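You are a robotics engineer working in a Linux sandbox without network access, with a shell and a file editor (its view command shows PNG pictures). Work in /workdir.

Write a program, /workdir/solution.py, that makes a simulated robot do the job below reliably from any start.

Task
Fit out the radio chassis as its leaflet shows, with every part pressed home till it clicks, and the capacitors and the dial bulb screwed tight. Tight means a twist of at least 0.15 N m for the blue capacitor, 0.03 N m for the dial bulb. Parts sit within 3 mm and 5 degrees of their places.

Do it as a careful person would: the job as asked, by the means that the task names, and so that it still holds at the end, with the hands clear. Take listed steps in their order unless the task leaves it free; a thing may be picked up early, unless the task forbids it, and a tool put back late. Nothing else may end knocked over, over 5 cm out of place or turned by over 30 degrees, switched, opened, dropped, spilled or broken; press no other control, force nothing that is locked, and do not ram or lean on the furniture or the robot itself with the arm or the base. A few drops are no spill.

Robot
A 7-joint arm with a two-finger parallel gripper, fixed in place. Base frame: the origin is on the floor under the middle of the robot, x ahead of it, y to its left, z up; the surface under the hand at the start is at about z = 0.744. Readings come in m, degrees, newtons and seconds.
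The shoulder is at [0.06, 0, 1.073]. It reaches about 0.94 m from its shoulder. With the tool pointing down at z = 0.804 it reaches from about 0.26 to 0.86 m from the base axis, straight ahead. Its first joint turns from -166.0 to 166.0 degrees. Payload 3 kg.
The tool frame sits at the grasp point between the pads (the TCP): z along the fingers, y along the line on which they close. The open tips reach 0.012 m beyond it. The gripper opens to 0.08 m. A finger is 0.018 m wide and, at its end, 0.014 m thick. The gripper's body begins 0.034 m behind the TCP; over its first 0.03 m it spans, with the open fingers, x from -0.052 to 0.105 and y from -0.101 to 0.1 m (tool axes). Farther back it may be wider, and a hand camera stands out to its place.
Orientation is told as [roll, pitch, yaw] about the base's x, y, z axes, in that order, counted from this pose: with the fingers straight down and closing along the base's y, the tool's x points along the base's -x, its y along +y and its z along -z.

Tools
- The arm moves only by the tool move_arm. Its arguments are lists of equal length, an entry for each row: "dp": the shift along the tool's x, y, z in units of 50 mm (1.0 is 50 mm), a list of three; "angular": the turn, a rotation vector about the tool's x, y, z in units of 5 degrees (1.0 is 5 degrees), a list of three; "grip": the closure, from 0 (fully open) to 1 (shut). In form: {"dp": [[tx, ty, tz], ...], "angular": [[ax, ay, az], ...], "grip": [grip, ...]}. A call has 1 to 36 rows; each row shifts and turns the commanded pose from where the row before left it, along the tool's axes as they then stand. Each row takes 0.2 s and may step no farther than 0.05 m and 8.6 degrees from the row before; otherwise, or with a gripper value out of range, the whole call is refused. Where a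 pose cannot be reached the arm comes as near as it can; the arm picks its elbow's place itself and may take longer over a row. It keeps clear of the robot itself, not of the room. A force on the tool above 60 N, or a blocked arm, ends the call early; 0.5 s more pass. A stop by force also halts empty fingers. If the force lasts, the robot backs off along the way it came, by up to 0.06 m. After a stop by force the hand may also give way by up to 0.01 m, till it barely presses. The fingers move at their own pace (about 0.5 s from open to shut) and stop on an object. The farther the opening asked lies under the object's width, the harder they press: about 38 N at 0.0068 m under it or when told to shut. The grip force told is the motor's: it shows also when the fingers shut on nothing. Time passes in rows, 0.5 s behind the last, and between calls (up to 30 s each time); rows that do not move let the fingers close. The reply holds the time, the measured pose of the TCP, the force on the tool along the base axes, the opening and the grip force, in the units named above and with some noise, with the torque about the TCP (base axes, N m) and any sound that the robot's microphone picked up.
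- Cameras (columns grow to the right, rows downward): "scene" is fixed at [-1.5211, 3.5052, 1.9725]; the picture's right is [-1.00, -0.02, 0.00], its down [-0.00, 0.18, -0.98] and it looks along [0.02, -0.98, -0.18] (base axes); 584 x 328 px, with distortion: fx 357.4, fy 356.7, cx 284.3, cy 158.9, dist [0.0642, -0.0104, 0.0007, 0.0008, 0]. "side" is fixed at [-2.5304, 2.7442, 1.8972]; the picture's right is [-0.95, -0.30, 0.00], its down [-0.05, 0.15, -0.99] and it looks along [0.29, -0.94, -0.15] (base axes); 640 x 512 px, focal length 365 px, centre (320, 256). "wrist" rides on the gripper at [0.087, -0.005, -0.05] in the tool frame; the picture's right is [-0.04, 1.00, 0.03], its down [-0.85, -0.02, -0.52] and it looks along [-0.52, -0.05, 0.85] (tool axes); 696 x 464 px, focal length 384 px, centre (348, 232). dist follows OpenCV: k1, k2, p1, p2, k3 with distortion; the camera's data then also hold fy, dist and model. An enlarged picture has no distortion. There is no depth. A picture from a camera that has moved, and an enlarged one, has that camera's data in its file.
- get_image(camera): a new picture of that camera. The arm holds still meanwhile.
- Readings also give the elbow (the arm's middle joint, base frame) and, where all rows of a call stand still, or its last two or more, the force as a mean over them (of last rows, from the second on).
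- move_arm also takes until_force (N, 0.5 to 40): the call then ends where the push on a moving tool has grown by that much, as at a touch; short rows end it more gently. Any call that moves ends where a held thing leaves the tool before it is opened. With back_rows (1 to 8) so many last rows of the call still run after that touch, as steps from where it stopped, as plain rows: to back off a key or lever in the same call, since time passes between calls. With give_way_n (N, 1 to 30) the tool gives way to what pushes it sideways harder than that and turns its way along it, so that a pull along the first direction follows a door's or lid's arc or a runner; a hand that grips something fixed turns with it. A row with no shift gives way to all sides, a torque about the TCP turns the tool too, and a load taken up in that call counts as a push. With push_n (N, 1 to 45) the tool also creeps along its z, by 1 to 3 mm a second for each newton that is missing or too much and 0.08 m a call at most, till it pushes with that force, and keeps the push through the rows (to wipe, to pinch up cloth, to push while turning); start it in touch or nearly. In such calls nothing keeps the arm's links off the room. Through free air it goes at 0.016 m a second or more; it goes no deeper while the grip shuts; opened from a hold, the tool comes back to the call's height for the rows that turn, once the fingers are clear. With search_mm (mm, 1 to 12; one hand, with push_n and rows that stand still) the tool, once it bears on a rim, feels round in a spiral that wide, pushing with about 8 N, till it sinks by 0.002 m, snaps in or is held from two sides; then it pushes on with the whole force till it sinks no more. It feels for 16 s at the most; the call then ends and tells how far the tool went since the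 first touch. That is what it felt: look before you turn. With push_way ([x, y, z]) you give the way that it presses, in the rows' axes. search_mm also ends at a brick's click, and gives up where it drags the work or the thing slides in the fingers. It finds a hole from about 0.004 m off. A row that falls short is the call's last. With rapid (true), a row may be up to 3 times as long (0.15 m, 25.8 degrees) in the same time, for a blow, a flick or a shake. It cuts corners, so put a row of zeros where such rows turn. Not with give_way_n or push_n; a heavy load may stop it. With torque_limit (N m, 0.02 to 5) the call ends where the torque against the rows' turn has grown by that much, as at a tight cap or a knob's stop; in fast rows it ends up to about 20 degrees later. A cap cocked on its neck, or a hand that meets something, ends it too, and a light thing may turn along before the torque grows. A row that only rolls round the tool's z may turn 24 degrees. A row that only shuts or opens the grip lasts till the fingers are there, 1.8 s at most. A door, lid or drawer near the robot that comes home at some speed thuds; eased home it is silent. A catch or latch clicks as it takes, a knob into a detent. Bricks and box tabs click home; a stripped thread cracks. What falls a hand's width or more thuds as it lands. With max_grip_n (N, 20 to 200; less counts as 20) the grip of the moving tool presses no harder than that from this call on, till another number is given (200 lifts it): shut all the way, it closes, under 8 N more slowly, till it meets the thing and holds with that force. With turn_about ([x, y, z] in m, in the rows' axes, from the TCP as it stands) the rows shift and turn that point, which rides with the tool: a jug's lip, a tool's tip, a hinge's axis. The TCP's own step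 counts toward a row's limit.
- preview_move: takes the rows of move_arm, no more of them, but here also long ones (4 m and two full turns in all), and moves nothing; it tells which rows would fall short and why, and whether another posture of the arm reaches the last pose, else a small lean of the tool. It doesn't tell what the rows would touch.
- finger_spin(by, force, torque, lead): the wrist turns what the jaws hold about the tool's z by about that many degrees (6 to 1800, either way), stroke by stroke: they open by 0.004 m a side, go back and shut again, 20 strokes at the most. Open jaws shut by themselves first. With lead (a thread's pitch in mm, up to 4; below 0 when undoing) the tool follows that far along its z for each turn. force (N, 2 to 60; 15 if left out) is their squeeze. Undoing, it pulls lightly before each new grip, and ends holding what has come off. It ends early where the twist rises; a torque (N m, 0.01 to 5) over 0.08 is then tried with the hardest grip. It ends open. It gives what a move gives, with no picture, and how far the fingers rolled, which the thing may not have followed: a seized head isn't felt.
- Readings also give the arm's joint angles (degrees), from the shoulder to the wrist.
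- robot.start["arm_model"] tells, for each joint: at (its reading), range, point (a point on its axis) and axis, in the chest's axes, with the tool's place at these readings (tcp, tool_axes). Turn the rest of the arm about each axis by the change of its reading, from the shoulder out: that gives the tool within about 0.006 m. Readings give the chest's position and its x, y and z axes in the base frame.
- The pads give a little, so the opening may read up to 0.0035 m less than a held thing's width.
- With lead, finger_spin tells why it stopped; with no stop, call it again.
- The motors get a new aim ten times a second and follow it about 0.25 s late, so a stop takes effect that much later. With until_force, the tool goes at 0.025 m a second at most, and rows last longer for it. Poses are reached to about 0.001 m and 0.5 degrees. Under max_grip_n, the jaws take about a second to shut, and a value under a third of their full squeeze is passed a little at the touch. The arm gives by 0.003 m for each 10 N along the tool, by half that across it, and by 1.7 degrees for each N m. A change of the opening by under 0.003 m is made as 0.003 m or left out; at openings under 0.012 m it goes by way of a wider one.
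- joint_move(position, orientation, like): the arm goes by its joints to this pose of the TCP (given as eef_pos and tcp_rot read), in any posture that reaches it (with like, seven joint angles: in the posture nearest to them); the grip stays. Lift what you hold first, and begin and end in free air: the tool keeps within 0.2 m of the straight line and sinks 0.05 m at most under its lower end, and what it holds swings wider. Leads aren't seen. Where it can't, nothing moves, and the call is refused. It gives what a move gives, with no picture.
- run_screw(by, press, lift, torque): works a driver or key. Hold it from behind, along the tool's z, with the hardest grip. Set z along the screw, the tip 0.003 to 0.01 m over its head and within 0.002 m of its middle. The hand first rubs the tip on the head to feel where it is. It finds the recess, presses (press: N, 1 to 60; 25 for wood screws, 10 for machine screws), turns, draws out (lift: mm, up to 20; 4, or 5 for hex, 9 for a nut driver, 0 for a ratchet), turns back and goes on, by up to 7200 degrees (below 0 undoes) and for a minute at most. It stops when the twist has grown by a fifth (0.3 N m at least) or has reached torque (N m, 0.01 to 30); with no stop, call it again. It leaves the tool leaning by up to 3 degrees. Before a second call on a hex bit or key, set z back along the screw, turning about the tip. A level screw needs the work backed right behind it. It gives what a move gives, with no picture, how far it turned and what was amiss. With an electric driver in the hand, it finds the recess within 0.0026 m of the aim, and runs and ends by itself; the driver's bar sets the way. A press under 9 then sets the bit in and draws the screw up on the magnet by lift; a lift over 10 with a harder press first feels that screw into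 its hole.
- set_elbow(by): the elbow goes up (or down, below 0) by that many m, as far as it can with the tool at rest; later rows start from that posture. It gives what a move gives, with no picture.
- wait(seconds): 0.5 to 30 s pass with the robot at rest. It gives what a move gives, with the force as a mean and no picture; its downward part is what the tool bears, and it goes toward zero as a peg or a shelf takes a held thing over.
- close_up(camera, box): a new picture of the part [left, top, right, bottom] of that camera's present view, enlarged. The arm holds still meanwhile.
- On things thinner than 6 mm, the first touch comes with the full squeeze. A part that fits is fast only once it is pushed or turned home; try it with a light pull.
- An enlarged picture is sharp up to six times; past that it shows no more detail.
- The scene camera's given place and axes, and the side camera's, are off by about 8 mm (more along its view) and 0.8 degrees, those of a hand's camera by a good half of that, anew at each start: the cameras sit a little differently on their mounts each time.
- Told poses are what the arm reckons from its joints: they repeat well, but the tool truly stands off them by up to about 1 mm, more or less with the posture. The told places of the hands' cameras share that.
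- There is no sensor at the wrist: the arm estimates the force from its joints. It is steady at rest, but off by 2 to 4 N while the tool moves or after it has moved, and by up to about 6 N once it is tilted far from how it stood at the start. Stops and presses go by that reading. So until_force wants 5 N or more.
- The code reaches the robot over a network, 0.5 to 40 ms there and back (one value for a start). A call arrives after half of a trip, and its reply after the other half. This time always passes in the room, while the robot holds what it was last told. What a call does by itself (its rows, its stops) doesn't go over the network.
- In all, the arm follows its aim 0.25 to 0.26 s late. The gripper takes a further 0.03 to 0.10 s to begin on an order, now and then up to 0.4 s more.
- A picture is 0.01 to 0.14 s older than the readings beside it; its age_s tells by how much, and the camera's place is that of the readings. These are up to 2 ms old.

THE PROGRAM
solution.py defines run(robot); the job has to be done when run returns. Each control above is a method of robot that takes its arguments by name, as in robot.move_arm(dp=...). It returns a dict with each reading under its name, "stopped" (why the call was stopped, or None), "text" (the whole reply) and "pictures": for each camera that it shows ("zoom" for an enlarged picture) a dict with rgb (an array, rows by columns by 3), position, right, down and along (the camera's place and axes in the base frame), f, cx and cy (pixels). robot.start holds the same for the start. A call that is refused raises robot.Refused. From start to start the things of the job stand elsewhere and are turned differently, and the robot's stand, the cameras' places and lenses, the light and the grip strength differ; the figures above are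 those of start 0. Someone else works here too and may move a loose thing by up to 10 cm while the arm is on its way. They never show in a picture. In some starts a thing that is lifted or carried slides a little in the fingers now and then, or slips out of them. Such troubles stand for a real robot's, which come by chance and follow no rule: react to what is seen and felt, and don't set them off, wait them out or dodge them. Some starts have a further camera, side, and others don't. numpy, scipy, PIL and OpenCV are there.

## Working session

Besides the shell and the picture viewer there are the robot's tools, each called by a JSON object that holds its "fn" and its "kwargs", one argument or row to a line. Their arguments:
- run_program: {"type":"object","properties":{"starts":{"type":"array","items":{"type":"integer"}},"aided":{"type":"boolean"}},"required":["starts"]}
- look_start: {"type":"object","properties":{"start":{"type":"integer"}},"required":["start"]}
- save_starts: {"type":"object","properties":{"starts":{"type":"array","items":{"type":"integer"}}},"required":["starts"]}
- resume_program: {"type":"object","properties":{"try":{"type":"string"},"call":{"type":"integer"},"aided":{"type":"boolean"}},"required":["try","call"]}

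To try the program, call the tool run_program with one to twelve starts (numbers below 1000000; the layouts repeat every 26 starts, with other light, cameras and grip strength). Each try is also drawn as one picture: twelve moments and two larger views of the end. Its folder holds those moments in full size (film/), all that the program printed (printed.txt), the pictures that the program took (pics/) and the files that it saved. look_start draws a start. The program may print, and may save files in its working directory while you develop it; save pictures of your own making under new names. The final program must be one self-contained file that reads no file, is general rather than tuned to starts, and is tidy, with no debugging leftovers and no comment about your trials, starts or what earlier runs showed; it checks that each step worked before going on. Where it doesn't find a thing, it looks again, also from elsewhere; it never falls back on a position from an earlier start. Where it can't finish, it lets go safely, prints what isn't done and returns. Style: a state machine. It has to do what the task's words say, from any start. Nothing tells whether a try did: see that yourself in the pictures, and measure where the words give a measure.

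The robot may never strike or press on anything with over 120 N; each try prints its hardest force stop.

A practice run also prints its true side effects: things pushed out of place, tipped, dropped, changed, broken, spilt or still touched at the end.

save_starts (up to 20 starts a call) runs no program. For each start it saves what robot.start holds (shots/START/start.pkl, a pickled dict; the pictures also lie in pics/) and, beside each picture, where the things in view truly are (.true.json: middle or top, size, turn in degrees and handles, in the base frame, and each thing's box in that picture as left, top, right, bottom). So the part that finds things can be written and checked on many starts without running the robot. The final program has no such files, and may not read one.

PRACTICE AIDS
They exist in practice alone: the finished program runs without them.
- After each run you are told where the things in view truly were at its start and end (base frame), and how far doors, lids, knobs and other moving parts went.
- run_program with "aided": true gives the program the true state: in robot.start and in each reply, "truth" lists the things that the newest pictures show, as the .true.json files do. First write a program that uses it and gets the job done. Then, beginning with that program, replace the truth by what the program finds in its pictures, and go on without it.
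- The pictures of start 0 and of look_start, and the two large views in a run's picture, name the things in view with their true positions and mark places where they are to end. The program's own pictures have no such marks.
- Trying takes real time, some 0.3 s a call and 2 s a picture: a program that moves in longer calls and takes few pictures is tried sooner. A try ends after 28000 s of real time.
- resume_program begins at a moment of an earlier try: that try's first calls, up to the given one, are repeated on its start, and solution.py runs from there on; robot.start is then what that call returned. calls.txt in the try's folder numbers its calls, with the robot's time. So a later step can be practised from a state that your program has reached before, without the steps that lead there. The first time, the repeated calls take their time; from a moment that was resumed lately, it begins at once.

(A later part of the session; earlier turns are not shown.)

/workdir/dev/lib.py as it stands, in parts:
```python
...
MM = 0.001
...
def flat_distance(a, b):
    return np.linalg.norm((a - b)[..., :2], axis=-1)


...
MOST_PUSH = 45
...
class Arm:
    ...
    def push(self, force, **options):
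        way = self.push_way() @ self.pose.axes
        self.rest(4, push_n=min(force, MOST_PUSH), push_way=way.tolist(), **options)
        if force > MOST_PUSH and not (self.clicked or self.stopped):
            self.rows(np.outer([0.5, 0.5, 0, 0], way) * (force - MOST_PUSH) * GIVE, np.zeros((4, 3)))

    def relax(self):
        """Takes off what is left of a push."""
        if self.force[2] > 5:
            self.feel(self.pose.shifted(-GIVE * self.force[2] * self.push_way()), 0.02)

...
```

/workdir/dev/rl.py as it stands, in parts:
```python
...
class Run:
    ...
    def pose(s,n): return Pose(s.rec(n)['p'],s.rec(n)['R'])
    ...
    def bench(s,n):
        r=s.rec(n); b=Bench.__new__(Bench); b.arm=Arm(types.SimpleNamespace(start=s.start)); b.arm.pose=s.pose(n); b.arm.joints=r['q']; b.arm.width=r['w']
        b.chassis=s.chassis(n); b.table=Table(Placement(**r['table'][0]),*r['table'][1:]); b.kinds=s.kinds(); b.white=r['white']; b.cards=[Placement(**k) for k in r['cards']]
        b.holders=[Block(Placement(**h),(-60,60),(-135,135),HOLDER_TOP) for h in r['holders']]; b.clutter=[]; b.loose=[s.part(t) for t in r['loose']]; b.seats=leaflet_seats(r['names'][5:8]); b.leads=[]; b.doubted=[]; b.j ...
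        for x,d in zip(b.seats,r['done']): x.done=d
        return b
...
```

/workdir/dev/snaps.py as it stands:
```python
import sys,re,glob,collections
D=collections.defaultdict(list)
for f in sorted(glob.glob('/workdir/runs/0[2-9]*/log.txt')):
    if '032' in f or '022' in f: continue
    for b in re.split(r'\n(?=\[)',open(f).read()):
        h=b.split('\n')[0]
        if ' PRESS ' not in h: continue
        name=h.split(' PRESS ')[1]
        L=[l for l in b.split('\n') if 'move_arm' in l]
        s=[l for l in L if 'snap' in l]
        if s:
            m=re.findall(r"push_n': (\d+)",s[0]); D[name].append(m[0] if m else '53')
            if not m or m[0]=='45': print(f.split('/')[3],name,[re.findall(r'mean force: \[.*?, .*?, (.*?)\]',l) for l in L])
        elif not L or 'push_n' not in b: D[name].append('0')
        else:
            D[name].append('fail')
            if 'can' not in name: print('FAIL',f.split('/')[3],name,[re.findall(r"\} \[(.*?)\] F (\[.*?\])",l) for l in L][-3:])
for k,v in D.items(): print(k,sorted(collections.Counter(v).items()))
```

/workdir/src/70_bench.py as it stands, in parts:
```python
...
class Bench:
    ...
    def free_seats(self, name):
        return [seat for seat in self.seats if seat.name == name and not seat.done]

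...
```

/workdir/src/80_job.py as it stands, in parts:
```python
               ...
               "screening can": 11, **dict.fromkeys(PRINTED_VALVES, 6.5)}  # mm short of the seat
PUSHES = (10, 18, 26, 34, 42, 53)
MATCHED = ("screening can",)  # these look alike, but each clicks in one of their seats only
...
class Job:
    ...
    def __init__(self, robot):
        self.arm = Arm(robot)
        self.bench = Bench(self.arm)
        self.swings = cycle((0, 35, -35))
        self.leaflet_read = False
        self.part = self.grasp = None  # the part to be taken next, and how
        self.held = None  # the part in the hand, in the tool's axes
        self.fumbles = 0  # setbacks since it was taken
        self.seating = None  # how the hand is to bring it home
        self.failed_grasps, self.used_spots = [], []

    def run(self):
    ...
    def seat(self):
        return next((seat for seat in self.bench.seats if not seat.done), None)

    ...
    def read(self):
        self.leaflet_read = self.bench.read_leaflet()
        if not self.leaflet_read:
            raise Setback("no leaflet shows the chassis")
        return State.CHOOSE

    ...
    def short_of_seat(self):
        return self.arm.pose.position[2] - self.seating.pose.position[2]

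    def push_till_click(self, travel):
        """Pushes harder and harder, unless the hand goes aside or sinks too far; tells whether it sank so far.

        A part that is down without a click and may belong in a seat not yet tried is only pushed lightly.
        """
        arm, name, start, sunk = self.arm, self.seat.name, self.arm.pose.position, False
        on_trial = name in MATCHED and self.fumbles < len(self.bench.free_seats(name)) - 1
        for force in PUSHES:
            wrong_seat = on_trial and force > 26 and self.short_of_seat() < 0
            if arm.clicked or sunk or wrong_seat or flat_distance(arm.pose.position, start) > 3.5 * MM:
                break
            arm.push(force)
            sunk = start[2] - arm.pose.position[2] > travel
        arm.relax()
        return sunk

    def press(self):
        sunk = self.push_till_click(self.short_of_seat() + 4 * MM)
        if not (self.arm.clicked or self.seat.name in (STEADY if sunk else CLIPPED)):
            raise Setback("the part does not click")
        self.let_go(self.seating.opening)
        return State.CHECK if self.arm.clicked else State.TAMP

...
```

```bash
cd /workdir && cat dev/ed.py && python3 - <<'E'
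import re
p='src/80_job.py'; s=open(p).read()
a=s.index('    def push_till_click('); b=s.index('    def press(self)')
s=s[:a]+'''    def most_push(self):
        """A part that rests too high or too low to be in its own seat is pushed lightly; the hardest push comes last."""
        matched = self.held and self.seat.name in MATCHED
        rounds = (self.silent_tries + 1) / (len(self.bench.free_seats(self.seat.name)) if matched else 1)
        if matched and self.short_of_seat() > 1.9 * MM:
            return PUSHES[1]
        if matched and self.short_of_seat() < 0 and rounds < 1:
            return PUSHES[2]
        return PUSHES[-1] if rounds > 2 else MOST_PUSH

    def push_till_click(self, travel):
        """Pushes harder and harder, unless the hand goes aside or sinks too far; tells whether it sank so far."""
        arm, start, sunk = self.arm, self.arm.pose.position, False
        for force in PUSHES:
            if arm.clicked or sunk or force > self.most_push() or flat_distance(arm.pose.position, start) > 3.5 * MM:
                break
            arm.push(force)
            sunk = start[2] - arm.pose.position[2] > travel
        arm.relax()
        self.silent_tries = 0 if arm.clicked else self.silent_tries + 1
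        return sunk

'''+s[b:]
s=s.replace("PUSHES = (10, 18, 26, 34, 42, 53)","PUSHES = (10, 18, 26, 34, 41, MOST_PUSH, 51)")
s=s.replace('''        self.seating = None  # how the hand is to bring it home
''','''        self.seating = None  # how the hand is to bring it home
        self.silent_tries = 0  # pressings since the last click
''')
open(p,'w').write(s)
E
grep -A3 "PRESS screening" runs/034_start56/log.txt runs/038_start96/log.txt runs/035_start69/log.txt -h | cut -c1-100 | head -70; cat src/70_bench.py
```

```text
import re
def sub(f,a,b,n=1):
    f='/workdir/'+(f if '/' in f else 'src/'+f); s=open(f).read(); assert a in s,(f,a); open(f,'w').write(s.replace(a,b,n))
def put(f,code):
    """replace the def/class with the same name and indent"""
    f='/workdir/'+(f if '/' in f else 'src/'+f); s=open(f).read(); code=code.strip('\n')+'\n'
    m=re.match(r'( *)(def|class) (\w+)',code); ind=m.group(1)
    r=re.search(rf'^{ind}{m.group(2)} {m.group(3)}\b.*\n(?:(?:\n*{ind} +\S.*\n))*',s,re.M); assert r,(f,m.group(3))
    open(f,'w').write(s[:r.start()]+code+s[r.end():])
[1393s #862 p172 cpu52] PRESS screening can
      #863 move_arm {'push_n': 10} [ 467.3 -550.3  837.4] F [-1.1, 0.2, 10.4] T [0.24, 0.0, 0.16] w 
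      #864 move_arm {'push_n': 18} [ 467.3 -550.5  837.2] F [-1.6, 1.1, 18.3] T [0.32, -0.01, 0.14] 
      #865 move_arm {'push_n': 26} [ 467.1 -551.   836.7] F [-2.5, -0.3, 26.0] T [0.34, -0.02, 0.15]
--
[1416s #879 p174 cpu52] PRESS screening can
      #880 move_arm {'push_n': 10} [ 546.5 -451.8  833.7] F [-2.6, 2.4, 9.9] T [-0.08, 0.05, 0.13] w
      #881 move_arm {'push_n': 18} [ 546.7 -451.8  833.7] F [-3.1, 3.4, 18.1] T [-0.06, 0.12, 0.09] 
      #882 move_arm {'push_n': 26} [ 547.  -452.   833.9] F [-5.6, 3.8, 26.6] T [0.42, -0.12, 0.28] 
--
[1439s #896 p176 cpu52] PRESS screening can
      #897 move_arm {'push_n': 10} [ 626.3 -355.1  835. ] F [-2.5, 1.3, 10.0] T [-0.08, -0.17, 0.08]
      #898 move_arm {'push_n': 18} [ 626.3 -355.   834.9] F [-3.8, 2.0, 18.3] T [-0.02, -0.07, 0.06]
      #899 move_arm {'push_n': 26} [ 626.4 -355.2  834.8] F [-5.5, 4.8, 27.1] T [0.1, 0.01, 0.06] w 
--
[1528s #955 p186 cpu54] PRESS screening can
      #956 move_arm {'push_n': 10} [ 467.1 -549.1  836.1] F [2.3, -0.4, 2.1] T [-0.02, -0.01, 0.18] 
      #957 move_arm {'push_n': 18} [ 467.6 -549.6  835.8] F [0.7, 1.7, 18.9] T [0.21, 0.17, 0.17] w 
      #958 move_arm {'push_n': 26} [ 467.9 -549.6  835.4] F [1.0, 2.0, 26.4] T [0.2, 0.11, 0.17] w 0
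--
[1551s #972 p188 cpu55] PRESS screening can
      #973 move_arm {'push_n': 10} [ 548.  -452.3  834.6] F [-1.2, -0.1, 9.5] T [0.08, 0.09, 0.11] w
      #974 move_arm {'push_n': 18} [ 548.5 -452.2  834.4] F [-2.5, 1.4, 19.3] T [-0.01, 0.1, 0.15] w
      #975 move_arm {'push_n': 26} [ 548.5 -452.2  834.4] F [-5.2, 3.8, 27.5] T [0.01, 0.12, 0.06] w
--
[1579s #993 p190 cpu55] PRESS screening can
      #994 move_arm {'push_n': 10} [ 468.5 -549.   834.8] F [-1.5, -1.5, 10.4] T [-0.01, 0.17, 0.14]
      #995 move_arm {'push_n': 18} [ 468.6 -549.1  834.7] F [-1.7, -0.9, 18.5] T [0.13, 0.23, 0.15] 
      #996 move_arm {'push_n': 26} [ 468.9 -549.5  834.7] F [-1.9, 0.6, 27.1] T [0.16, 0.33, 0.12] w
--
[1666s #1054 p200 cpu57] PRESS screening can
      #1055 move_arm {'push_n': 10} [ 547.  -452.3  835.4] F [-4.3, 1.7, 11.2] T [0.03, -0.21, 0.31]
      #1056 move_arm {'push_n': 18} [ 547.2 -452.3  835.4] F [-4.5, 2.1, 18.3] T [0.09, -0.18, 0.3] 
      #1057 move_arm {'push_n': 26} [ 547.4 -452.4  835.3] F [-5.3, 2.8, 26.5] T [0.12, -0.17, 0.28]
--
[1624s #1014 p202 cpu69] PRESS screening can
      #1015 move_arm {'push_n': 10} [615.5 -98.  832.4] F [2.3, -0.2, 8.8] T [0.23, 0.11, 0.09] w 0.
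      #1016 move_arm {'push_n': 18} [615.8 -98.  832.2] F [-2.1, 0.6, 20.0] T [0.25, 0.12, 0.14] w 0
      #1017 move_arm {'push_n': 26} [615.8 -98.  832.1] F [-3.0, -0.1, 27.7] T [0.29, 0.19, 0.22] w 
--
[1646s #1031 p204 cpu69] PRESS screening can
      #1032 move_arm {'push_n': 10} [497.5 -57.9 832.7] F [4.9, -0.1, 3.4] T [0.1, -0.06, 0.21] w 0.
      #1033 move_arm {'push_n': 18} [497.8 -58.3 832.5] F [3.4, 0.5, 17.3] T [0.2, 0.13, 0.18] w 0.0
      #1034 move_arm {'push_n': 26} [497.9 -58.3 832.4] F [-2.2, 1.5, 26.9] T [0.05, -0.08, 0.16] w 
--
[1668s #1048 p206 cpu70] PRESS screening can
      #1049 move_arm {'push_n': 10} [379.5 -18.5 832.5] F [0.4, -0.4, 9.0] T [0.15, -0.03, 0.03] w 0
[1673s #1052 p206 cpu70] CHECK screening can
   chassis True moved [-0.2  0.4  0. ] 0.03 err [-0.4 -0.5]
--
[1751s #1102 p216 cpu72] PRESS screening can
      #1103 move_arm {'push_n': 10} [615.8 -97.5 833.3] F [-0.2, 0.4, 10.2] T [0.05, 0.27, 0.1] w 0.
      #1104 move_arm {'push_n': 18} [615.9 -97.6 833.1] F [-3.1, 0.7, 18.9] T [0.06, 0.41, 0.09] w 0
      #1105 move_arm {'push_n': 26} [615.6 -97.8 832.1] F [-4.1, -0.2, 27.1] T [0.13, 0.58, 0.16] w 
--
[1861s #1179 p229 cpu75] PRESS screening can
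      #1180 move_arm {'push_n': 10} [498.9 -58.8 833.9] F [-2.0, 0.9, 10.4] T [0.05, 0.12, -0.09] w 
      #1181 move_arm {'push_n': 18} [497.7 -58.5 832.6] F [-4.4, 0.2, 17.0] T [0.06, 0.04, -0.11] w 
      #1182 move_arm {'until_force': 7} [497.7 -58.5 832.6] F [1.8, 0.9, 0.3] T [0.03, -0.06, -0.1] 
--
[1546s #932 p179 cpu68] PRESS screening can
      #933 move_arm {'push_n': 10} [543.7 300.8 834.3] F [-1.4, 0.3, 11.1] T [-0.09, 0.01, 0.06] w 0
      #934 move_arm {'push_n': 18} [543.9 300.9 834.3] F [-4.3, -0.3, 18.5] T [-0.31, -0.03, 0.09] w
      #935 move_arm {'push_n': 26} [543.9 301.1 834.3] F [-2.0, 3.2, 24.1] T [-0.4, 0.35, 0.07] w 0.
--
[1569s #949 p181 cpu69] PRESS screening can
      #950 move_arm {'push_n': 10} [529.7 177.8 834.8] F [2.7, 2.3, 8.2] T [-0.32, 0.27, -0.04] w 0.
      #951 move_arm {'push_n': 18} [530.1 177.9 834.7] F [0.7, 1.7, 17.2] T [-0.39, 0.39, -0.03] w 0
      #952 move_arm {'push_n': 26} [529.6 177.9 833.7] F [-1.7, 0.6, 23.9] T [-0.41, 0.44, -0.09] w 
--
# ---------------------------------------------------------------- keeping track of the bench

MOST_DRAWN = 0.035  # from the chassis's first place


@dataclass(eq=False)
class Seat:
    """A place on the chassis (design mm): that of a standing part's foot, or of a lying part's middle."""
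    name: str
    place: tuple
    done: bool = False
    cleared: bool = False  # of loose parts that it would hem in
    effort: int = 0  # steps spent on it


def leaflet_seats(valves):
    """All seats in the order of the leaflet's steps, given the valves that it shows in the large sockets."""
    def seats(names, sockets, height=48.5):
        return [Seat(name, (x, y, height)) for name, (x, y) in zip(names, SOCKETS[sockets])]

    return (seats(["dial bulb"], "bulb") + [Seat("fuse", (-118, 0, 62)), Seat("aerial rod", (-105, 64, 102))]
            + seats(["capacitor"] * 2, "capacitor") + seats(valves, "valve")
            + seats(["glass valve"] * 3, "glass")
            + seats(["coil"] * 2, "coil") + seats(["screening can"] * 3, "glass", 45.3))


class Bench:
    """What is known of the table and the things on it, and the looks that keep this up to date."""
    FIRST_SPREAD = [0.02, 0.02, 0.01, 0.1, 0.03]

    def __init__(self, arm):
        self.arm, self.camera = arm, Camera(arm)
        self.chassis = self.table = self.kinds = self.white = None
        self.cards, self.holders, self.clutter, self.overviews = [], [], [], []
        self.drawn = np.zeros(3)  # how far the hand has shifted the chassis
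        self.seats = leaflet_seats(PRINTED_VALVES)
        self.loose = []
        self.just_seen = []
        self.leads = []  # places near which a part went missing
        self.doubted = []  # parts that were not where they seemed to be

    @property
    def scene(self):
        fitted = [self.seated(seat) for seat in self.seats if seat.done]
        return Scene(self.table, chassis_blocks(self.chassis) + fitted + self.others + self.loose)

    @property
    def others(self):
        return [card_block(card) for card in self.cards] + self.holders + self.clutter

    def after_drawing(self, shift):
        """The bench as it would be with the chassis shifted."""
        bench = copy(self)
        bench.chassis = replace(self.chassis, origin=self.chassis.origin + shift)
        return bench

    def shift_away(self, part):
        """The shift of the chassis that gives the part the most room and disturbs other things the least."""
        shifts = MOST_DRAWN * heading(np.arange(0, 360, 10)) - self.drawn
        plate, outline = chassis_blocks(self.chassis)[0], box_outline(*PLATE_HALF, 8)[0]
        rim = self.chassis.world(np.stack([outline.real, outline.imag, np.full(len(outline), 8)], 1)) + shifts[:, None]
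        pushed, rolled = (Scene(self.table, solids).to_solids(rim, 2 * MM).min(1) for solids in (self.others, self.loose))
        return shifts[np.argmax(plate.distance(part.centre - shifts) + 5 * pushed + 0.3 * rolled)]

    def seated(self, seat):
        kind, place = self.kinds[seat.name], self.chassis.world(seat.place)
        if seat.name in CLIPPED:
            return Part(kind, place, heading(self.chassis.yaw))
        return Part(kind, place + UP * kind.length / 2, UP)

    def missing(self):
        return Counter(seat.name for seat in self.seats if not seat.done) - Counter(p.kind.name for p in self.loose)

    def doubts(self, part):
        return len(twins(part, self.doubted))

    def free_seats(self, name):
        return [seat for seat in self.seats if seat.name == name and not seat.done]

    def put_off(self, seat):
        """Lets the other seats for that kind of part come first."""
        last = max(index for index, other in enumerate(self.seats) if other.name == seat.name)
        self.seats.remove(seat)
        self.seats.insert(last, seat)

    def overlook(self, swing):
        """Finds the chassis, the table and the leaflets roughly, from high above the robot's front."""
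        arm, camera = self.arm, self.camera

        def view_from(pose):
            arm.glide(pose, 0.2)
            arm.raise_elbow()
            return camera.shoot()

        high = arm.pose.shifted(UP * (1.22 - arm.pose.position[2]))
        arm.glide(high, 0.15)
        views = [view_from(Pose(turn("z", swing) @ high.position, turn("z", swing + yaw) @ high.axes))
                 for yaw in (0, 70, -70)]
        chassis = max((spot_chassis(view, ROUGH_TABLE_Z, [0.96]) for view in views), key=lambda found: found[1])[0]
        bearing = azimuth(chassis.origin)
        eye = 0.33 * heading(bearing) + 1.33 * UP
        self.overviews = views + [view_from(camera.aimed(eye, eye + 0.5 * heading(way) - UP, way, 0.0))
                                  for way in bearing + np.array([-55, 0, 55])]
        chassis, _, agreeing = fit_chassis(self.overviews[3:], chassis, RIMS, 0.02, self.FIRST_SPREAD)
        if agreeing < 6:
            raise Setback("the chassis is not seen")
        self.chassis = chassis
        self.map_room(self.overviews)

    def map_room(self, views):
        wood = WoodMap(views, self.chassis)
        self.table = find_table(wood, azimuth(self.chassis.origin))
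        self.cards = find_cards(wood, self.table)

    def survey(self):
        """Looks at the whole table from above, and finds from that the camera's true mount and all things."""
        scene, views, bearing = self.scene, [], azimuth(self.chassis.origin)
        for roll, aside, height in ((90, 0.06, 0.22), (0, 0.1, 0.2), (0, -0.06, 0.3), (-80, 0.06, 0.22), (180, 0.06, 0.22)):
            views += self.camera.look(scene, self.chassis.world(UP * PLATE_TOP), height * UP - aside * heading(bearing + roll),
                                      bearing + roll + np.arange(-30, 31, 10))
        for row, y in enumerate(self.table.low[1] + np.array([0.58, 0.43, 0.28, 0.13])):
            for x in np.arange(min(self.table.high[0], 1) - 0.12 - 0.07 * (row % 2), -0.66, -0.16)[::(-1) ** row]:
                spot = self.table.frame.world([x / MM, y / MM, 0])
                if flat_distance(spot, SHOULDER) < 0.98:
                    views += self.camera.look(scene, spot, 0.38 * UP)
        if not self.kinds:
            self.calibrate(views)
        table = self.table
        layers = Layers(views, table.frame.origin, table.frame.yaw, (-0.72, min(table.high[0], 1)), (table.low[1], table.high[1]))
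        self.holders, self.clutter, self.loose, self.leads = find_holders(layers, self.chassis.scale), [], [], []
        self.loose = self.find_parts(layers)
        self.clutter = [Clutter(layers, self.scene)]

    def find_parts(self, layers, expected=()):
        """The missing parts that the layers show; those near the chassis are the likelier."""
        def likelihood(part):
            nearness = np.interp(flat_distance(part.centre, self.chassis.origin), (0.55, 0.7), (1, 0.6))
            return part.score * part.kind.radius ** 0.2 * nearness * 0.6 ** self.doubts(part)

        rated = rate_parts(layers, self.kinds, self.missing(), self.white, self.scene, expected)
        return select_parts(rated, self.missing(), likelihood)

    def calibrate(self, views):
        chassis, error = self.chassis, np.zeros(6)
        for marks, reach in ((RIMS, 0.02), (MARKS, 0.003), (MARKS, 0.0015)):
            chassis, error, agreeing = fit_chassis(views + self.overviews[3:], chassis, marks, reach, self.FIRST_SPREAD, error)
        if agreeing < 40:
            self.chassis = None
            raise Setback("the chassis is not seen clearly")
        self.chassis, self.camera.mount_error = chassis, error
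        for view in self.overviews:
            view.correct(error)
        self.map_room(views + self.overviews)
        self.kinds, self.white = {name: Kind(name, chassis.scale) for name in PROFILES}, plate_tone(views, chassis)

    def read_leaflet(self):
        """Tells whether one of the leaflets has shown which valve goes where."""
        for card, aside in product(sorted(self.cards, key=lambda c: flat_distance(c.origin, self.chassis.origin)), (60, 130)):
            ahead = card.yaw + 90
            for view in self.camera.look(self.scene, card.world([aside, -40, 100]), 0.28 * UP - 0.22 * heading(ahead),
                                         ahead + np.arange(-20, 21, 10)):
                valves = read_plan(view, card)
                if valves:
                    self.seats = leaflet_seats(valves)
                    return True
        return False

    def track_chassis(self, views):
        """Follows the chassis, which may have slid; tells whether the views show it."""
        for first in ([], [(MARKS, 0.006)], [(RIMS, 0.02), (MARKS, 0.003)]):
            chassis = replace(self.chassis, origin=self.on_table(self.chassis.origin))
            for marks, reach in first + [(MARKS, 0.002)]:
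                spread = [reach / 2, reach / 2, 0.0004, 2 * reach, 1e-6]
                chassis, _, agreeing = fit_chassis(views, chassis, marks, reach, spread)
            points, scene = self.chassis.world(MARKS[:, :3]), self.scene
            in_sight = sum((view.sees(points) & ~scene.hidden(points, view.eye)).sum() for view in views)
            if agreeing >= max(4 if first else 2, in_sight / 2):
                self.chassis = chassis
                return True
        return False

    def sighting(self, views, part, spread, reach):
        """The part as the views show it within reach of its place, with a score for its outline and its colours."""
        scene = self.scene
        hidden = scene.without(*(other for other in scene.parts if overlap(other, part))).hidden
        seen = fit_part(views, part, np.diag(spread), (reach, 0.0015), hidden)
        return replace(seen, score=seen.score * colour_match(views, seen, self.white, hidden))

    def shows_loose(self, view, part):
        return self.sighting([view], part, [0.001, 0.001, 0.0004, 0.005, 0.005, 0.01], 0.003).score > FAINT

    def shows_seated(self, views, seat):
        if not views:
            return False
        self.track_chassis(views)
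        seated = self.seated(seat)
        seen = self.sighting(views, seated, [0.0005, 0.0005, 0.002, 0.01, 0.01, 0.01], 0.004)
        return seen.score > FAINT and np.linalg.norm(seen.centre - seated.centre) < 3 * MM

    def blindness(self, pose):
        """From 0 to 1: how few of the chassis's marks the camera would see with the tool at the pose."""
        mount, points = self.camera.mount, self.chassis.world(MARKS[:, :3])
        eye = pose.position + pose.axes @ mount.position
        right, down, along = ((points - eye) @ pose.axes @ mount.axes).T
        in_sight = (np.abs(right) < 0.8 * along) & (np.abs(down + 0.12 * along) < 0.4 * along)
        return 0.7 ** (in_sight & ~self.scene.hidden(points, eye)).sum()

    def refind_chassis(self, held=None):
        views = self.views_around(self.chassis.origin, 0.34, 0.05, (0, 180), held)
        if self.track_chassis(views):
            return
        known = self.chassis
        for view in views:
            self.chassis = spot_chassis(view, known.origin[2], [known.scale])[0]
            if self.track_chassis(views):
                return
        self.chassis = known
        raise Setback("the chassis is not seen")

    def on_table(self, point):
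        return np.append(point[:2], self.table.frame.origin[2])

    def views_around(self, place, height, aside, bearings, held=None):
        return [view for bearing in bearings
                for view in self.camera.look(self.scene, place, height * UP + aside * heading(bearing), held=held)]

    def update_parts(self, views, place, reach):
        """Finds the parts within reach of the place anew; those that no longer show are taken to be missing."""
        near = [p for p in self.loose if flat_distance(p.centre, place) < reach and len(best_views(views, p, 2)) == 2]
        self.loose = [p for p in self.loose if p not in near]
        span = (-reach - 0.05, reach + 0.05)
        layers = Layers(views, self.on_table(place), 0.0, span, span)
        self.just_seen = self.find_parts(layers, near)
        self.loose += self.just_seen
        self.leads += [p.centre for p in near if self.missing()[p.kind.name] and not twins(p, self.just_seen)]

    def inspect(self, part):
        if abs(part.axis[2]) < 0.7:
            views = self.views_around(part.centre, 0.21, 0.07, azimuth(part.axis) + np.array([25, 205]))
        else:
            views = self.views_around(part.centre, 0.19, 0.115, azimuth(part.centre) + np.array([90, 270]))
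        self.update_parts(views, part.centre, 0.075)
        if part in self.loose:
            self.loose.remove(part)
            self.leads.append(part.centre)
        if not any(other.kind is part.kind for other in self.just_seen):
            self.doubted.append(part)

    def search(self, place):
        place = self.on_table(place)
        self.update_parts(self.views_around(place, 0.33, 0.09, azimuth(place) + np.arange(45, 360, 90)), place, 0.2)
        self.just_seen = []
```

```bash
cd /workdir; cat src/10_view.py src/20_chassis.py src/25_room.py
```

```text
# ---------------------------------------------------------------- pictures

TONE_MIX = np.float32([[0.36, 0.5, 0.14], [1.6, -1.6, 0.0], [0.4, 0.4, -0.8]])
FINGER_CORNERS = MM * np.array([(x, y, z) for x in (-12, 12) for y, z in
                                ((-2, 14), (16, 14), (30, -24), (30, -36), (-2, -36))])


class View:
    """One picture of the hand camera, with the fingers masked out.

    It is kept as tones: the logarithms of lightness, red against green and yellow against blue.
    """
    LEVELS = np.float32(4096)

    def __init__(self, picture, tool, opening, mount_error):
        tone = np.log(picture["rgb"].astype(np.float32) / 255 + 0.08) @ TONE_MIX.T
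        self.image = (tone * self.LEVELS).astype(np.int16)
        self.lightness = np.median(tone[::8, ::8, 0])
        self.f = picture["f"]
        self.centre = np.array([picture["cx"], picture["cy"]]) - 0.5
        self.told_eye = np.array(picture["position"], float)
        self.told_axes = np.stack([picture[k] for k in ("right", "down", "along")], 1)
        self.correct(mount_error)
        self.clear = np.full(tone.shape[:2], 255, np.uint8)
        for side in (-1, 1):
            self.mask(tool.world((FINGER_CORNERS + [0, opening / 2, 0]) * [1, side, 1]))

    def correct(self, mount_error):
        self.eye = self.told_eye + self.told_axes @ mount_error[:3]
        self.axes = self.told_axes @ spin(mount_error[3:])

    def mask(self, corners):
        hull = cv2.convexHull(np.clip(self.project(corners), -2e4, 2e4).astype(np.int32))
        cv2.fillConvexPoly(self.clear, hull, 0)

    def project(self, points):
        local = (points - self.eye) @ self.axes
        return self.centre + self.f * local[..., :2] / np.maximum(local[..., 2:], 1e-4)

    def tone(self, pixels):
        return sample(self.image, pixels) / self.LEVELS

    def shows(self, pixels):
        return sample(self.clear, pixels) == 255

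    def sees(self, points):
        return self.shows(self.project(points))

    def rectify(self, grid, lift=0.0):
        """The tones laid onto the grid's plane (shifted by lift), and where they are valid."""
        offset = grid.corner + lift * grid.axes[:, 2] - self.eye
        basis = self.axes.T @ np.column_stack([grid.step * grid.axes[:, :2], offset])
        lens = np.array([[self.f, 0, self.centre[0]], [0, self.f, self.centre[1]], [0, 0, 1]])
        warped, clear = (cv2.warpPerspective(image, lens @ basis, grid.shape[::-1],
                                             flags=cv2.INTER_LINEAR | cv2.WARP_INVERSE_MAP)
                         for image in (self.image, self.clear))
        rows, cols = np.ogrid[:grid.shape[0], :grid.shape[1]]
        return warped / self.LEVELS, (clear == 255) & (basis[2, 0] * cols > 0.02 - basis[2, 1] * rows - basis[2, 2])

    def steepness(self, grid):
        """For each cell, the squared cosine of the angle under which it is seen."""
        x, y, z = np.float32((self.eye - grid.corner) @ grid.axes / grid.step)
        rows, cols = (np.arange(n, dtype=np.float32) for n in grid.shape)
        return z ** 2 / np.add.outer((rows - y) ** 2 + z ** 2, (cols - x) ** 2)


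def sample(image, pixels):
    """Bilinear values at pixels; zero outside the image."""
    flat = np.clip(pixels.reshape(-1, 2), -9, 9999).astype(np.float32)
    padded = np.concatenate([flat, np.zeros((256 - len(flat) % 256, 2), np.float32)])
    values = cv2.remap(image, padded.reshape(-1, 256, 2), None, cv2.INTER_LINEAR)
    return values.reshape(len(padded), -1)[:len(flat)].reshape(pixels.shape[:-1] + image.shape[2:])


def edge_field(tone, valid, soft, blur=0.8):
    """Edge directions as complex numbers of twice their angle, with a strength that saturates."""
    smooth = cv2.GaussianBlur(tone, (0, 0), blur)
    slope = cv2.Scharr(smooth, -1, 1, 0, scale=1 / 32) + 1j * cv2.Scharr(smooth, -1, 0, 1, scale=1 / 32)
    tensor = np.atleast_3d(slope ** 2).sum(2)
    inside = cv2.erode(valid.astype(np.uint8), np.ones((int(4 * blur) + 3,) * 2, np.uint8))
    return (inside * tensor / (np.abs(tensor) + soft ** 2)).astype(np.complex64)


def outline_kernel(points, normals, shape):
    """Spectrum of an outline given as complex points (in cells) and complex unit normals."""
    kernel = np.zeros(shape, np.complex64)
    cells = tuple(np.round(c).astype(int) % n for c, n in zip((points.imag, points.real), shape))
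    np.add.at(kernel, cells, normals ** 2 / len(points))
    return np.conj(fft.fft2(kernel))


def match_outline(edges, points, normals, angles, blur=1.0):
    """For each cell, the best agreement of the turned outline with the edges, and its angle."""
    margin = int(np.abs(points).max()) + 1
    shape = [fft.next_fast_len(n + margin) for n in edges.shape]
    spectrum = ndimage.fourier_gaussian(fft.fft2(edges, shape), blur)
    best, best_angle = np.full(edges.shape, -1.0, np.float32), np.zeros(edges.shape, np.float32)
    for angle in angles:
        rotor = np.exp(1j * np.radians(angle))
        score = fft.ifft2(spectrum * outline_kernel(points * rotor, normals * rotor, shape))
        score = score.real[:edges.shape[0], :edges.shape[1]]
        best_angle[score > best] = angle
        best = np.maximum(best, score)
    return best, best_angle


def polygon_outline(corners, step):
    """Evenly spaced complex points and normals along a closed polygon."""
    closed = np.append(corners, corners[0])
    run = np.append(0, np.cumsum(np.abs(np.diff(closed))))
    at = np.arange(step / 2, run[-1], step)
    side = np.diff(closed)[np.searchsorted(run, at) - 1]
    return np.interp(at, run, closed), 1j * side / np.abs(side)


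def box_outline(half_x, half_y, step):
    return polygon_outline(half_x * np.array([1, -1, -1, 1]) + 1j * half_y * np.array([1, 1, -1, -1]), step)


def peak(score):
    """Row, column (to a fraction of a cell) and value of the maximum."""
    row, col = np.unravel_index(np.argmax(score), score.shape)
    around = np.pad(score, 1, "edge")[row:row + 3, col:col + 3]
    shift = [(a - c) / min(2 * (a - 2 * b + c), -1e-9) for a, b, c in (around[:, 1], around[1])]
    return row + shift[0], col + shift[1], float(score[row, col])


def peaks(score, least, apart, count):
    """Cells of the highest local maxima."""
    cells = np.argwhere((score == cv2.dilate(score, np.ones((2 * apart + 1,) * 2))) & (score > least))
    return [tuple(cell) for cell in cells[np.argsort(-score[tuple(cells.T)])[:count]]]


def locate_round(view, centre, radius, reach):
    """Pixel and score of the middle of a level round thing within reach of where it is expected."""
    step = radius / 9
    half = step * np.ceil((reach + 1.6 * radius) / step)
    grid = Grid(centre, np.eye(3), (-half, half), (-half, half), step)
    tone, valid = view.rectify(grid)
    cells_per_pixel = np.linalg.norm(centre - view.eye) / view.f / step
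    edges = edge_field(tone * np.float32([1, 0.4, 0.4]), valid, 0.03 / max(cells_per_pixel, 1.5), 1.0)
    offsets = np.add.outer(1j * np.arange(-13, 14), np.arange(-13, 14))
    weight = np.exp(-((np.abs(offsets) - 8) / 3) ** 2)
    ring = (weight / weight.sum() * np.exp(2j * np.angle(offsets))).astype(np.complex64)
    score = cv2.matchTemplate(*(np.dstack([a.real, a.imag]) for a in (edges, ring)), cv2.TM_CCORR)
    row, col, value = peak(score)
    return view.project(grid.point(row + 13, col + 13)), value
# ---------------------------------------------------------------- the chassis
# Sizes are those of the design in mm; the real set is larger or smaller by a measured scale.

PLATE_HALF = (160, 100)
PLATE_TOP = 45
SOCKET_RADIUS = {"valve": 17.5, "capacitor": 13, "glass": 14, "coil": 15, "bulb": 9}
SOCKETS = {"valve": [(5, 0), (45.8, 64), (-12.2, 64)],
           "capacitor": [(68, 0), (130, 0)],
           "glass": [(-128, -64), (0, -64), (128, -64)],
           "coil": [(-64, -64), (64, -64)],
           "bulb": [(-55, 0)]}
RIMS = np.array([(x, y, PLATE_TOP + 8, SOCKET_RADIUS[name] - 1)
                 for name, places in SOCKETS.items() for x, y in places], float)
MARKS = np.array([(x + side * (r + 6), y, PLATE_TOP + 0.4, 1.9) for x, y, _, r in RIMS for side in (-1, 1)]
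                 + [(x - 16, y - 21, PLATE_TOP + 0.4, 4.2) for x, y in SOCKETS["valve"]], float)


@dataclass
class Placement:
    """Where something stands on the table: the middle of its foot, its turn and its scale."""
    origin: np.ndarray
    yaw: float
    scale: float

    def world(self, design):
        return self.origin + MM * self.scale * np.asarray(design, float) @ turn("z", self.yaw).T

    def design(self, points):
        return (points - self.origin) @ turn("z", self.yaw) / (MM * self.scale)

    def moved(self, by):
        return Placement(self.origin + by[:3], self.yaw + np.degrees(by[3]), self.scale + by[4])


def plan_outline():
    """The chassis from above: the sockets' rings and the plate's edge, in design mm."""
    around = np.exp(2j * np.pi * np.arange(32) / 32)
    rings = [(x + 1j * y + k * r * around, around) for x, y, _, r in RIMS for k in (0.8, 1.05)]
    return [np.concatenate(a) for a in zip(*rings, box_outline(*PLATE_HALF, 6))]


def spot_chassis(view, table_z, scales):
    """The best place for the chassis in one view, and its score."""
    grid = Grid(UP * (table_z + 0.045), np.eye(3), (0.0, 1.0), (-0.9, 0.9), 2.5 * MM)
    edges = edge_field(*view.rectify(grid), 0.05, 0.6)
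    points, normals = plan_outline()
    found = []
    for scale in scales:
        score, angle = match_outline(edges, points * scale * MM / grid.step, normals, range(0, 360, 3), 0.7)
        row, col, value = peak(score)
        origin = grid.point(row, col) - 0.045 * UP
        found.append((Placement(origin, float(angle[round(row), round(col)]), scale), value))
    return max(found, key=lambda f: f[1])


def sight_marks(view, chassis, marks, reach, least):
    """Design points and pixels of those round marks that the view shows clearly."""
    seen = []
    for mark in marks[view.sees(chassis.world(marks[:, :3]))]:
        pixel, score = locate_round(view, chassis.world(mark[:3]), mark[3] * MM * chassis.scale, reach)
        if score > least:
            seen.append(np.append(mark[:3], pixel))
    return np.array(seen).reshape(-1, 5)


def fit_chassis(views, chassis, marks, reach, spread, mount_error=None):
    """Fits the chassis (x, y, z, yaw and scale, held to their spread) to its marks in the views.

    With a mount error given, that is fitted too. Returns both and the number of agreeing marks.
    """
    fine = marks is MARKS
    sights = [sight_marks(v, chassis, marks, reach, 0.4 if fine else 0.2) for v in views]
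    spread = np.append(spread, [] if mount_error is None else [0.005] * 3 + [0.01] * 3)
    noise = 0.3 * MM if fine else 1.2 * MM
    per_pixel = [(chassis.world(s[:, :3]) - v.eye) @ v.axes[:, 2:] / v.f / noise for v, s in zip(views, sights)]

    def misses(x):
        moved, found = chassis.moved(x[:5] * spread[:5]), []
        for view, seen, weight in zip(views, sights, per_pixel):
            if mount_error is not None:
                view.correct(mount_error + x[5:] * spread[5:])
            found.append((view.project(moved.world(seen[:, :3])) - seen[:, 3:]) * weight)
        return np.concatenate(found)

    x = robust_fit(misses, np.zeros(len(spread)), np.geomspace(12, 1.2, 12))
    agreeing = int((np.linalg.norm(misses(x), axis=1) < 2.5).sum())
    x = x * spread
    return chassis.moved(x[:5]), None if mount_error is None else mount_error + x[5:], agreeing
# ---------------------------------------------------------------- the table and the leaflets

CARD_WIDTH, CARD_DEPTH, CARD_HEIGHT, CARD_SLOPE = 420, 193, 265, 60
PRINTED_VALVES = {"red valve": (1.3, 0.35), "gold valve": (0.45, 0.55), "grey valve": (0.0, 0.0)}


@dataclass
class Table:
    """The table's top: x runs along its front edge, y toward the back, counted from the robot."""
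    frame: Placement
    low: np.ndarray
    high: np.ndarray

    def margins(self, points):
        """How far the points lie inside the left, front, right and back edges."""
        local = self.frame.design(points)[..., :2] * MM
        return np.concatenate([local - self.low, self.high - local], -1)


def typical_tone(views, points):
    return np.median(np.concatenate([v.tone(v.project(points))[v.sees(points)] for v in views]), 0)


def plate_tone(views, chassis):
    return typical_tone(views, chassis.world(list(product(range(-150, 151, 10), (-92, -32, 28), [PLATE_TOP]))))


class WoodMap:
    """How much each spot at the table's height has the colour of its wood (1) rather than a grey (0)."""
    STEP = 0.005

    def __init__(self, views, chassis):
        grey = plate_tone(views, chassis)[1:]
        before = chassis.origin + 0.19 * heading(azimuth(-chassis.origin) + np.arange(-60.0, 60))
        wood = typical_tone(views, before)[1:] - grey
        self.origin = UP * chassis.origin[2]
        self.grid = Grid(self.origin, np.eye(3), (-0.5, 1.5), (-1.5, 1.5), self.STEP)
        total = weights = 0
        for view in views:
            tone, valid = view.rectify(self.grid)
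            weight = valid * view.steepness(self.grid) ** 3
            total = total + weight * np.clip((tone[..., 1:] - grey) @ wood / (wood @ wood), 0.1, 0.9)
            weights = weights + weight
        self.share = total / np.where(weights > 0, weights, np.nan)

    def turned(self, yaw, x_range, y_range):
        grid = Grid(self.origin, turn("z", yaw), x_range, y_range, self.STEP)
        return grid, ndimage.map_coordinates(self.share, self.grid.cell(grid.points()), order=1, cval=np.nan)


def rise(values, axis):
    """From -1 to 1: how clearly the values step up along the axis."""
    return np.nan_to_num(np.tanh((np.roll(values, -2, axis) - np.roll(values, 2, axis)) / 0.5))


def find_table(wood, bearing):
    """The table from its straight edges; a side that does not show is taken to be far away."""
    def front_edge(yaw):
        share = wood.turned(yaw, (-1, 1), (0.1, 0.45))[1]
        return rise(share, 0)[2:-2].sum(1).max()

    yaw = max(bearing - 90 + np.arange(-45, 45, 0.5), key=front_edge)
    share = wood.turned(yaw, (-1, 1), (0, 1.3))[1]
    ys, xs = np.linspace(0, 1.3, share.shape[0]), np.linspace(-1, 1, share.shape[1])
    across = ndimage.uniform_filter1d(rise(share, 0).sum(1), 3)
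    front = ys[np.argmax(across * (ys > 0.1) * (ys < 0.45))]
    back = ys[np.argmin(across * (ys > front + 0.7) * (ys < 1.28))]
    along = ndimage.uniform_filter1d(rise(share, 1)[(ys > front) & (ys < back)].mean(0), 3) * (np.abs(xs) < 0.98)
    left = xs[np.argmax(along)] if along.max() > 0.5 else -1.5
    right = xs[np.argmin(along)] if along.min() < -0.25 else 1.5
    return Table(Placement(wood.origin, yaw, 1), np.array([left, front]), np.array([right, back]))


def best_run(values):
    """Start and end of the stretch with the greatest sum."""
    sums = np.append(0, np.cumsum(values))
    end = np.argmax(sums - np.minimum.accumulate(sums))
    return np.argmin(sums[:end + 1]), end


def find_cards(wood, table):
    """The standing leaflets, from the long straight edges where their feet meet the wood."""
    found = []
    for yaw in table.frame.yaw + np.arange(-30.0, 31):
        grid, share = wood.turned(yaw, (-1.1, 1.1), (0.3, 1.3))
        to_back = table.margins(grid.points())[..., 3]
        foot = -ndimage.uniform_filter1d(rise(share, 0), 2, 0) * (to_back > 0.1) * (to_back < 0.42)
        score = ndimage.uniform_filter1d(foot, int(CARD_WIDTH * MM / grid.step), 1)
        for row, col in np.argwhere((score == ndimage.maximum_filter(score, 61)) & (score > 0.35)):
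            first = max(col - 54, 0)
            start, end = best_run(np.nan_to_num(0.5 - share[row + 1:row + 3, first:col + 55]).sum(0))
            scale = np.clip((end - start - 2) * grid.step / MM / CARD_WIDTH, 0.92, 1.1)
            card = Placement(grid.point(row - 1, first + (start + end - 1) / 2), yaw, scale)
            found.append((score[row, col], replace(card, origin=card.world([0, CARD_DEPTH / 2, 0]))))
    cards = []
    for _, card in sorted(found, key=lambda f: -f[0]):
        if all(flat_distance(card.origin, other.origin) > 0.4 for other in cards):
            cards.append(card)
    return cards


def read_plan(view, card):
    """The names of the valves that the leaflet's plan shows in the three large sockets, or None."""
    face = turn("z", card.yaw) @ turn("x", CARD_SLOPE)
    grid = Grid(card.world([0, -CARD_DEPTH / 2, 0]), face, (-0.24, 0.24), (-0.01, 0.33), 0.8 * MM * card.scale)
    tone, valid = view.rectify(grid)
    edges, (points, normals) = edge_field(tone, valid, 0.03, 0.6), plan_outline()
    row, col, score, size = max(((*peak(match_outline(edges, points * size, normals, (-1, 0, 1), 0.7)[0]), size)
                                 for size in np.arange(0.42, 0.54, 0.0125)), key=lambda found: found[2])
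    if score < 0.45:
        return None

    def hue(places):
        cells = col + 1j * row + size * places
        return np.median(sample(tone, np.stack([cells.real, cells.imag], 1)), 0)[1:]

    plate = hue(np.arange(-150, 150, 5) - 35j)
    hues = [hue(x + 1j * y + 10 * np.exp(0.2j * np.arange(32))) - plate for x, y in SOCKETS["valve"]]
    return min(permutations(PRINTED_VALVES),
               key=lambda names: np.square(np.array([PRINTED_VALVES[name] for name in names]) - hues).sum())
```

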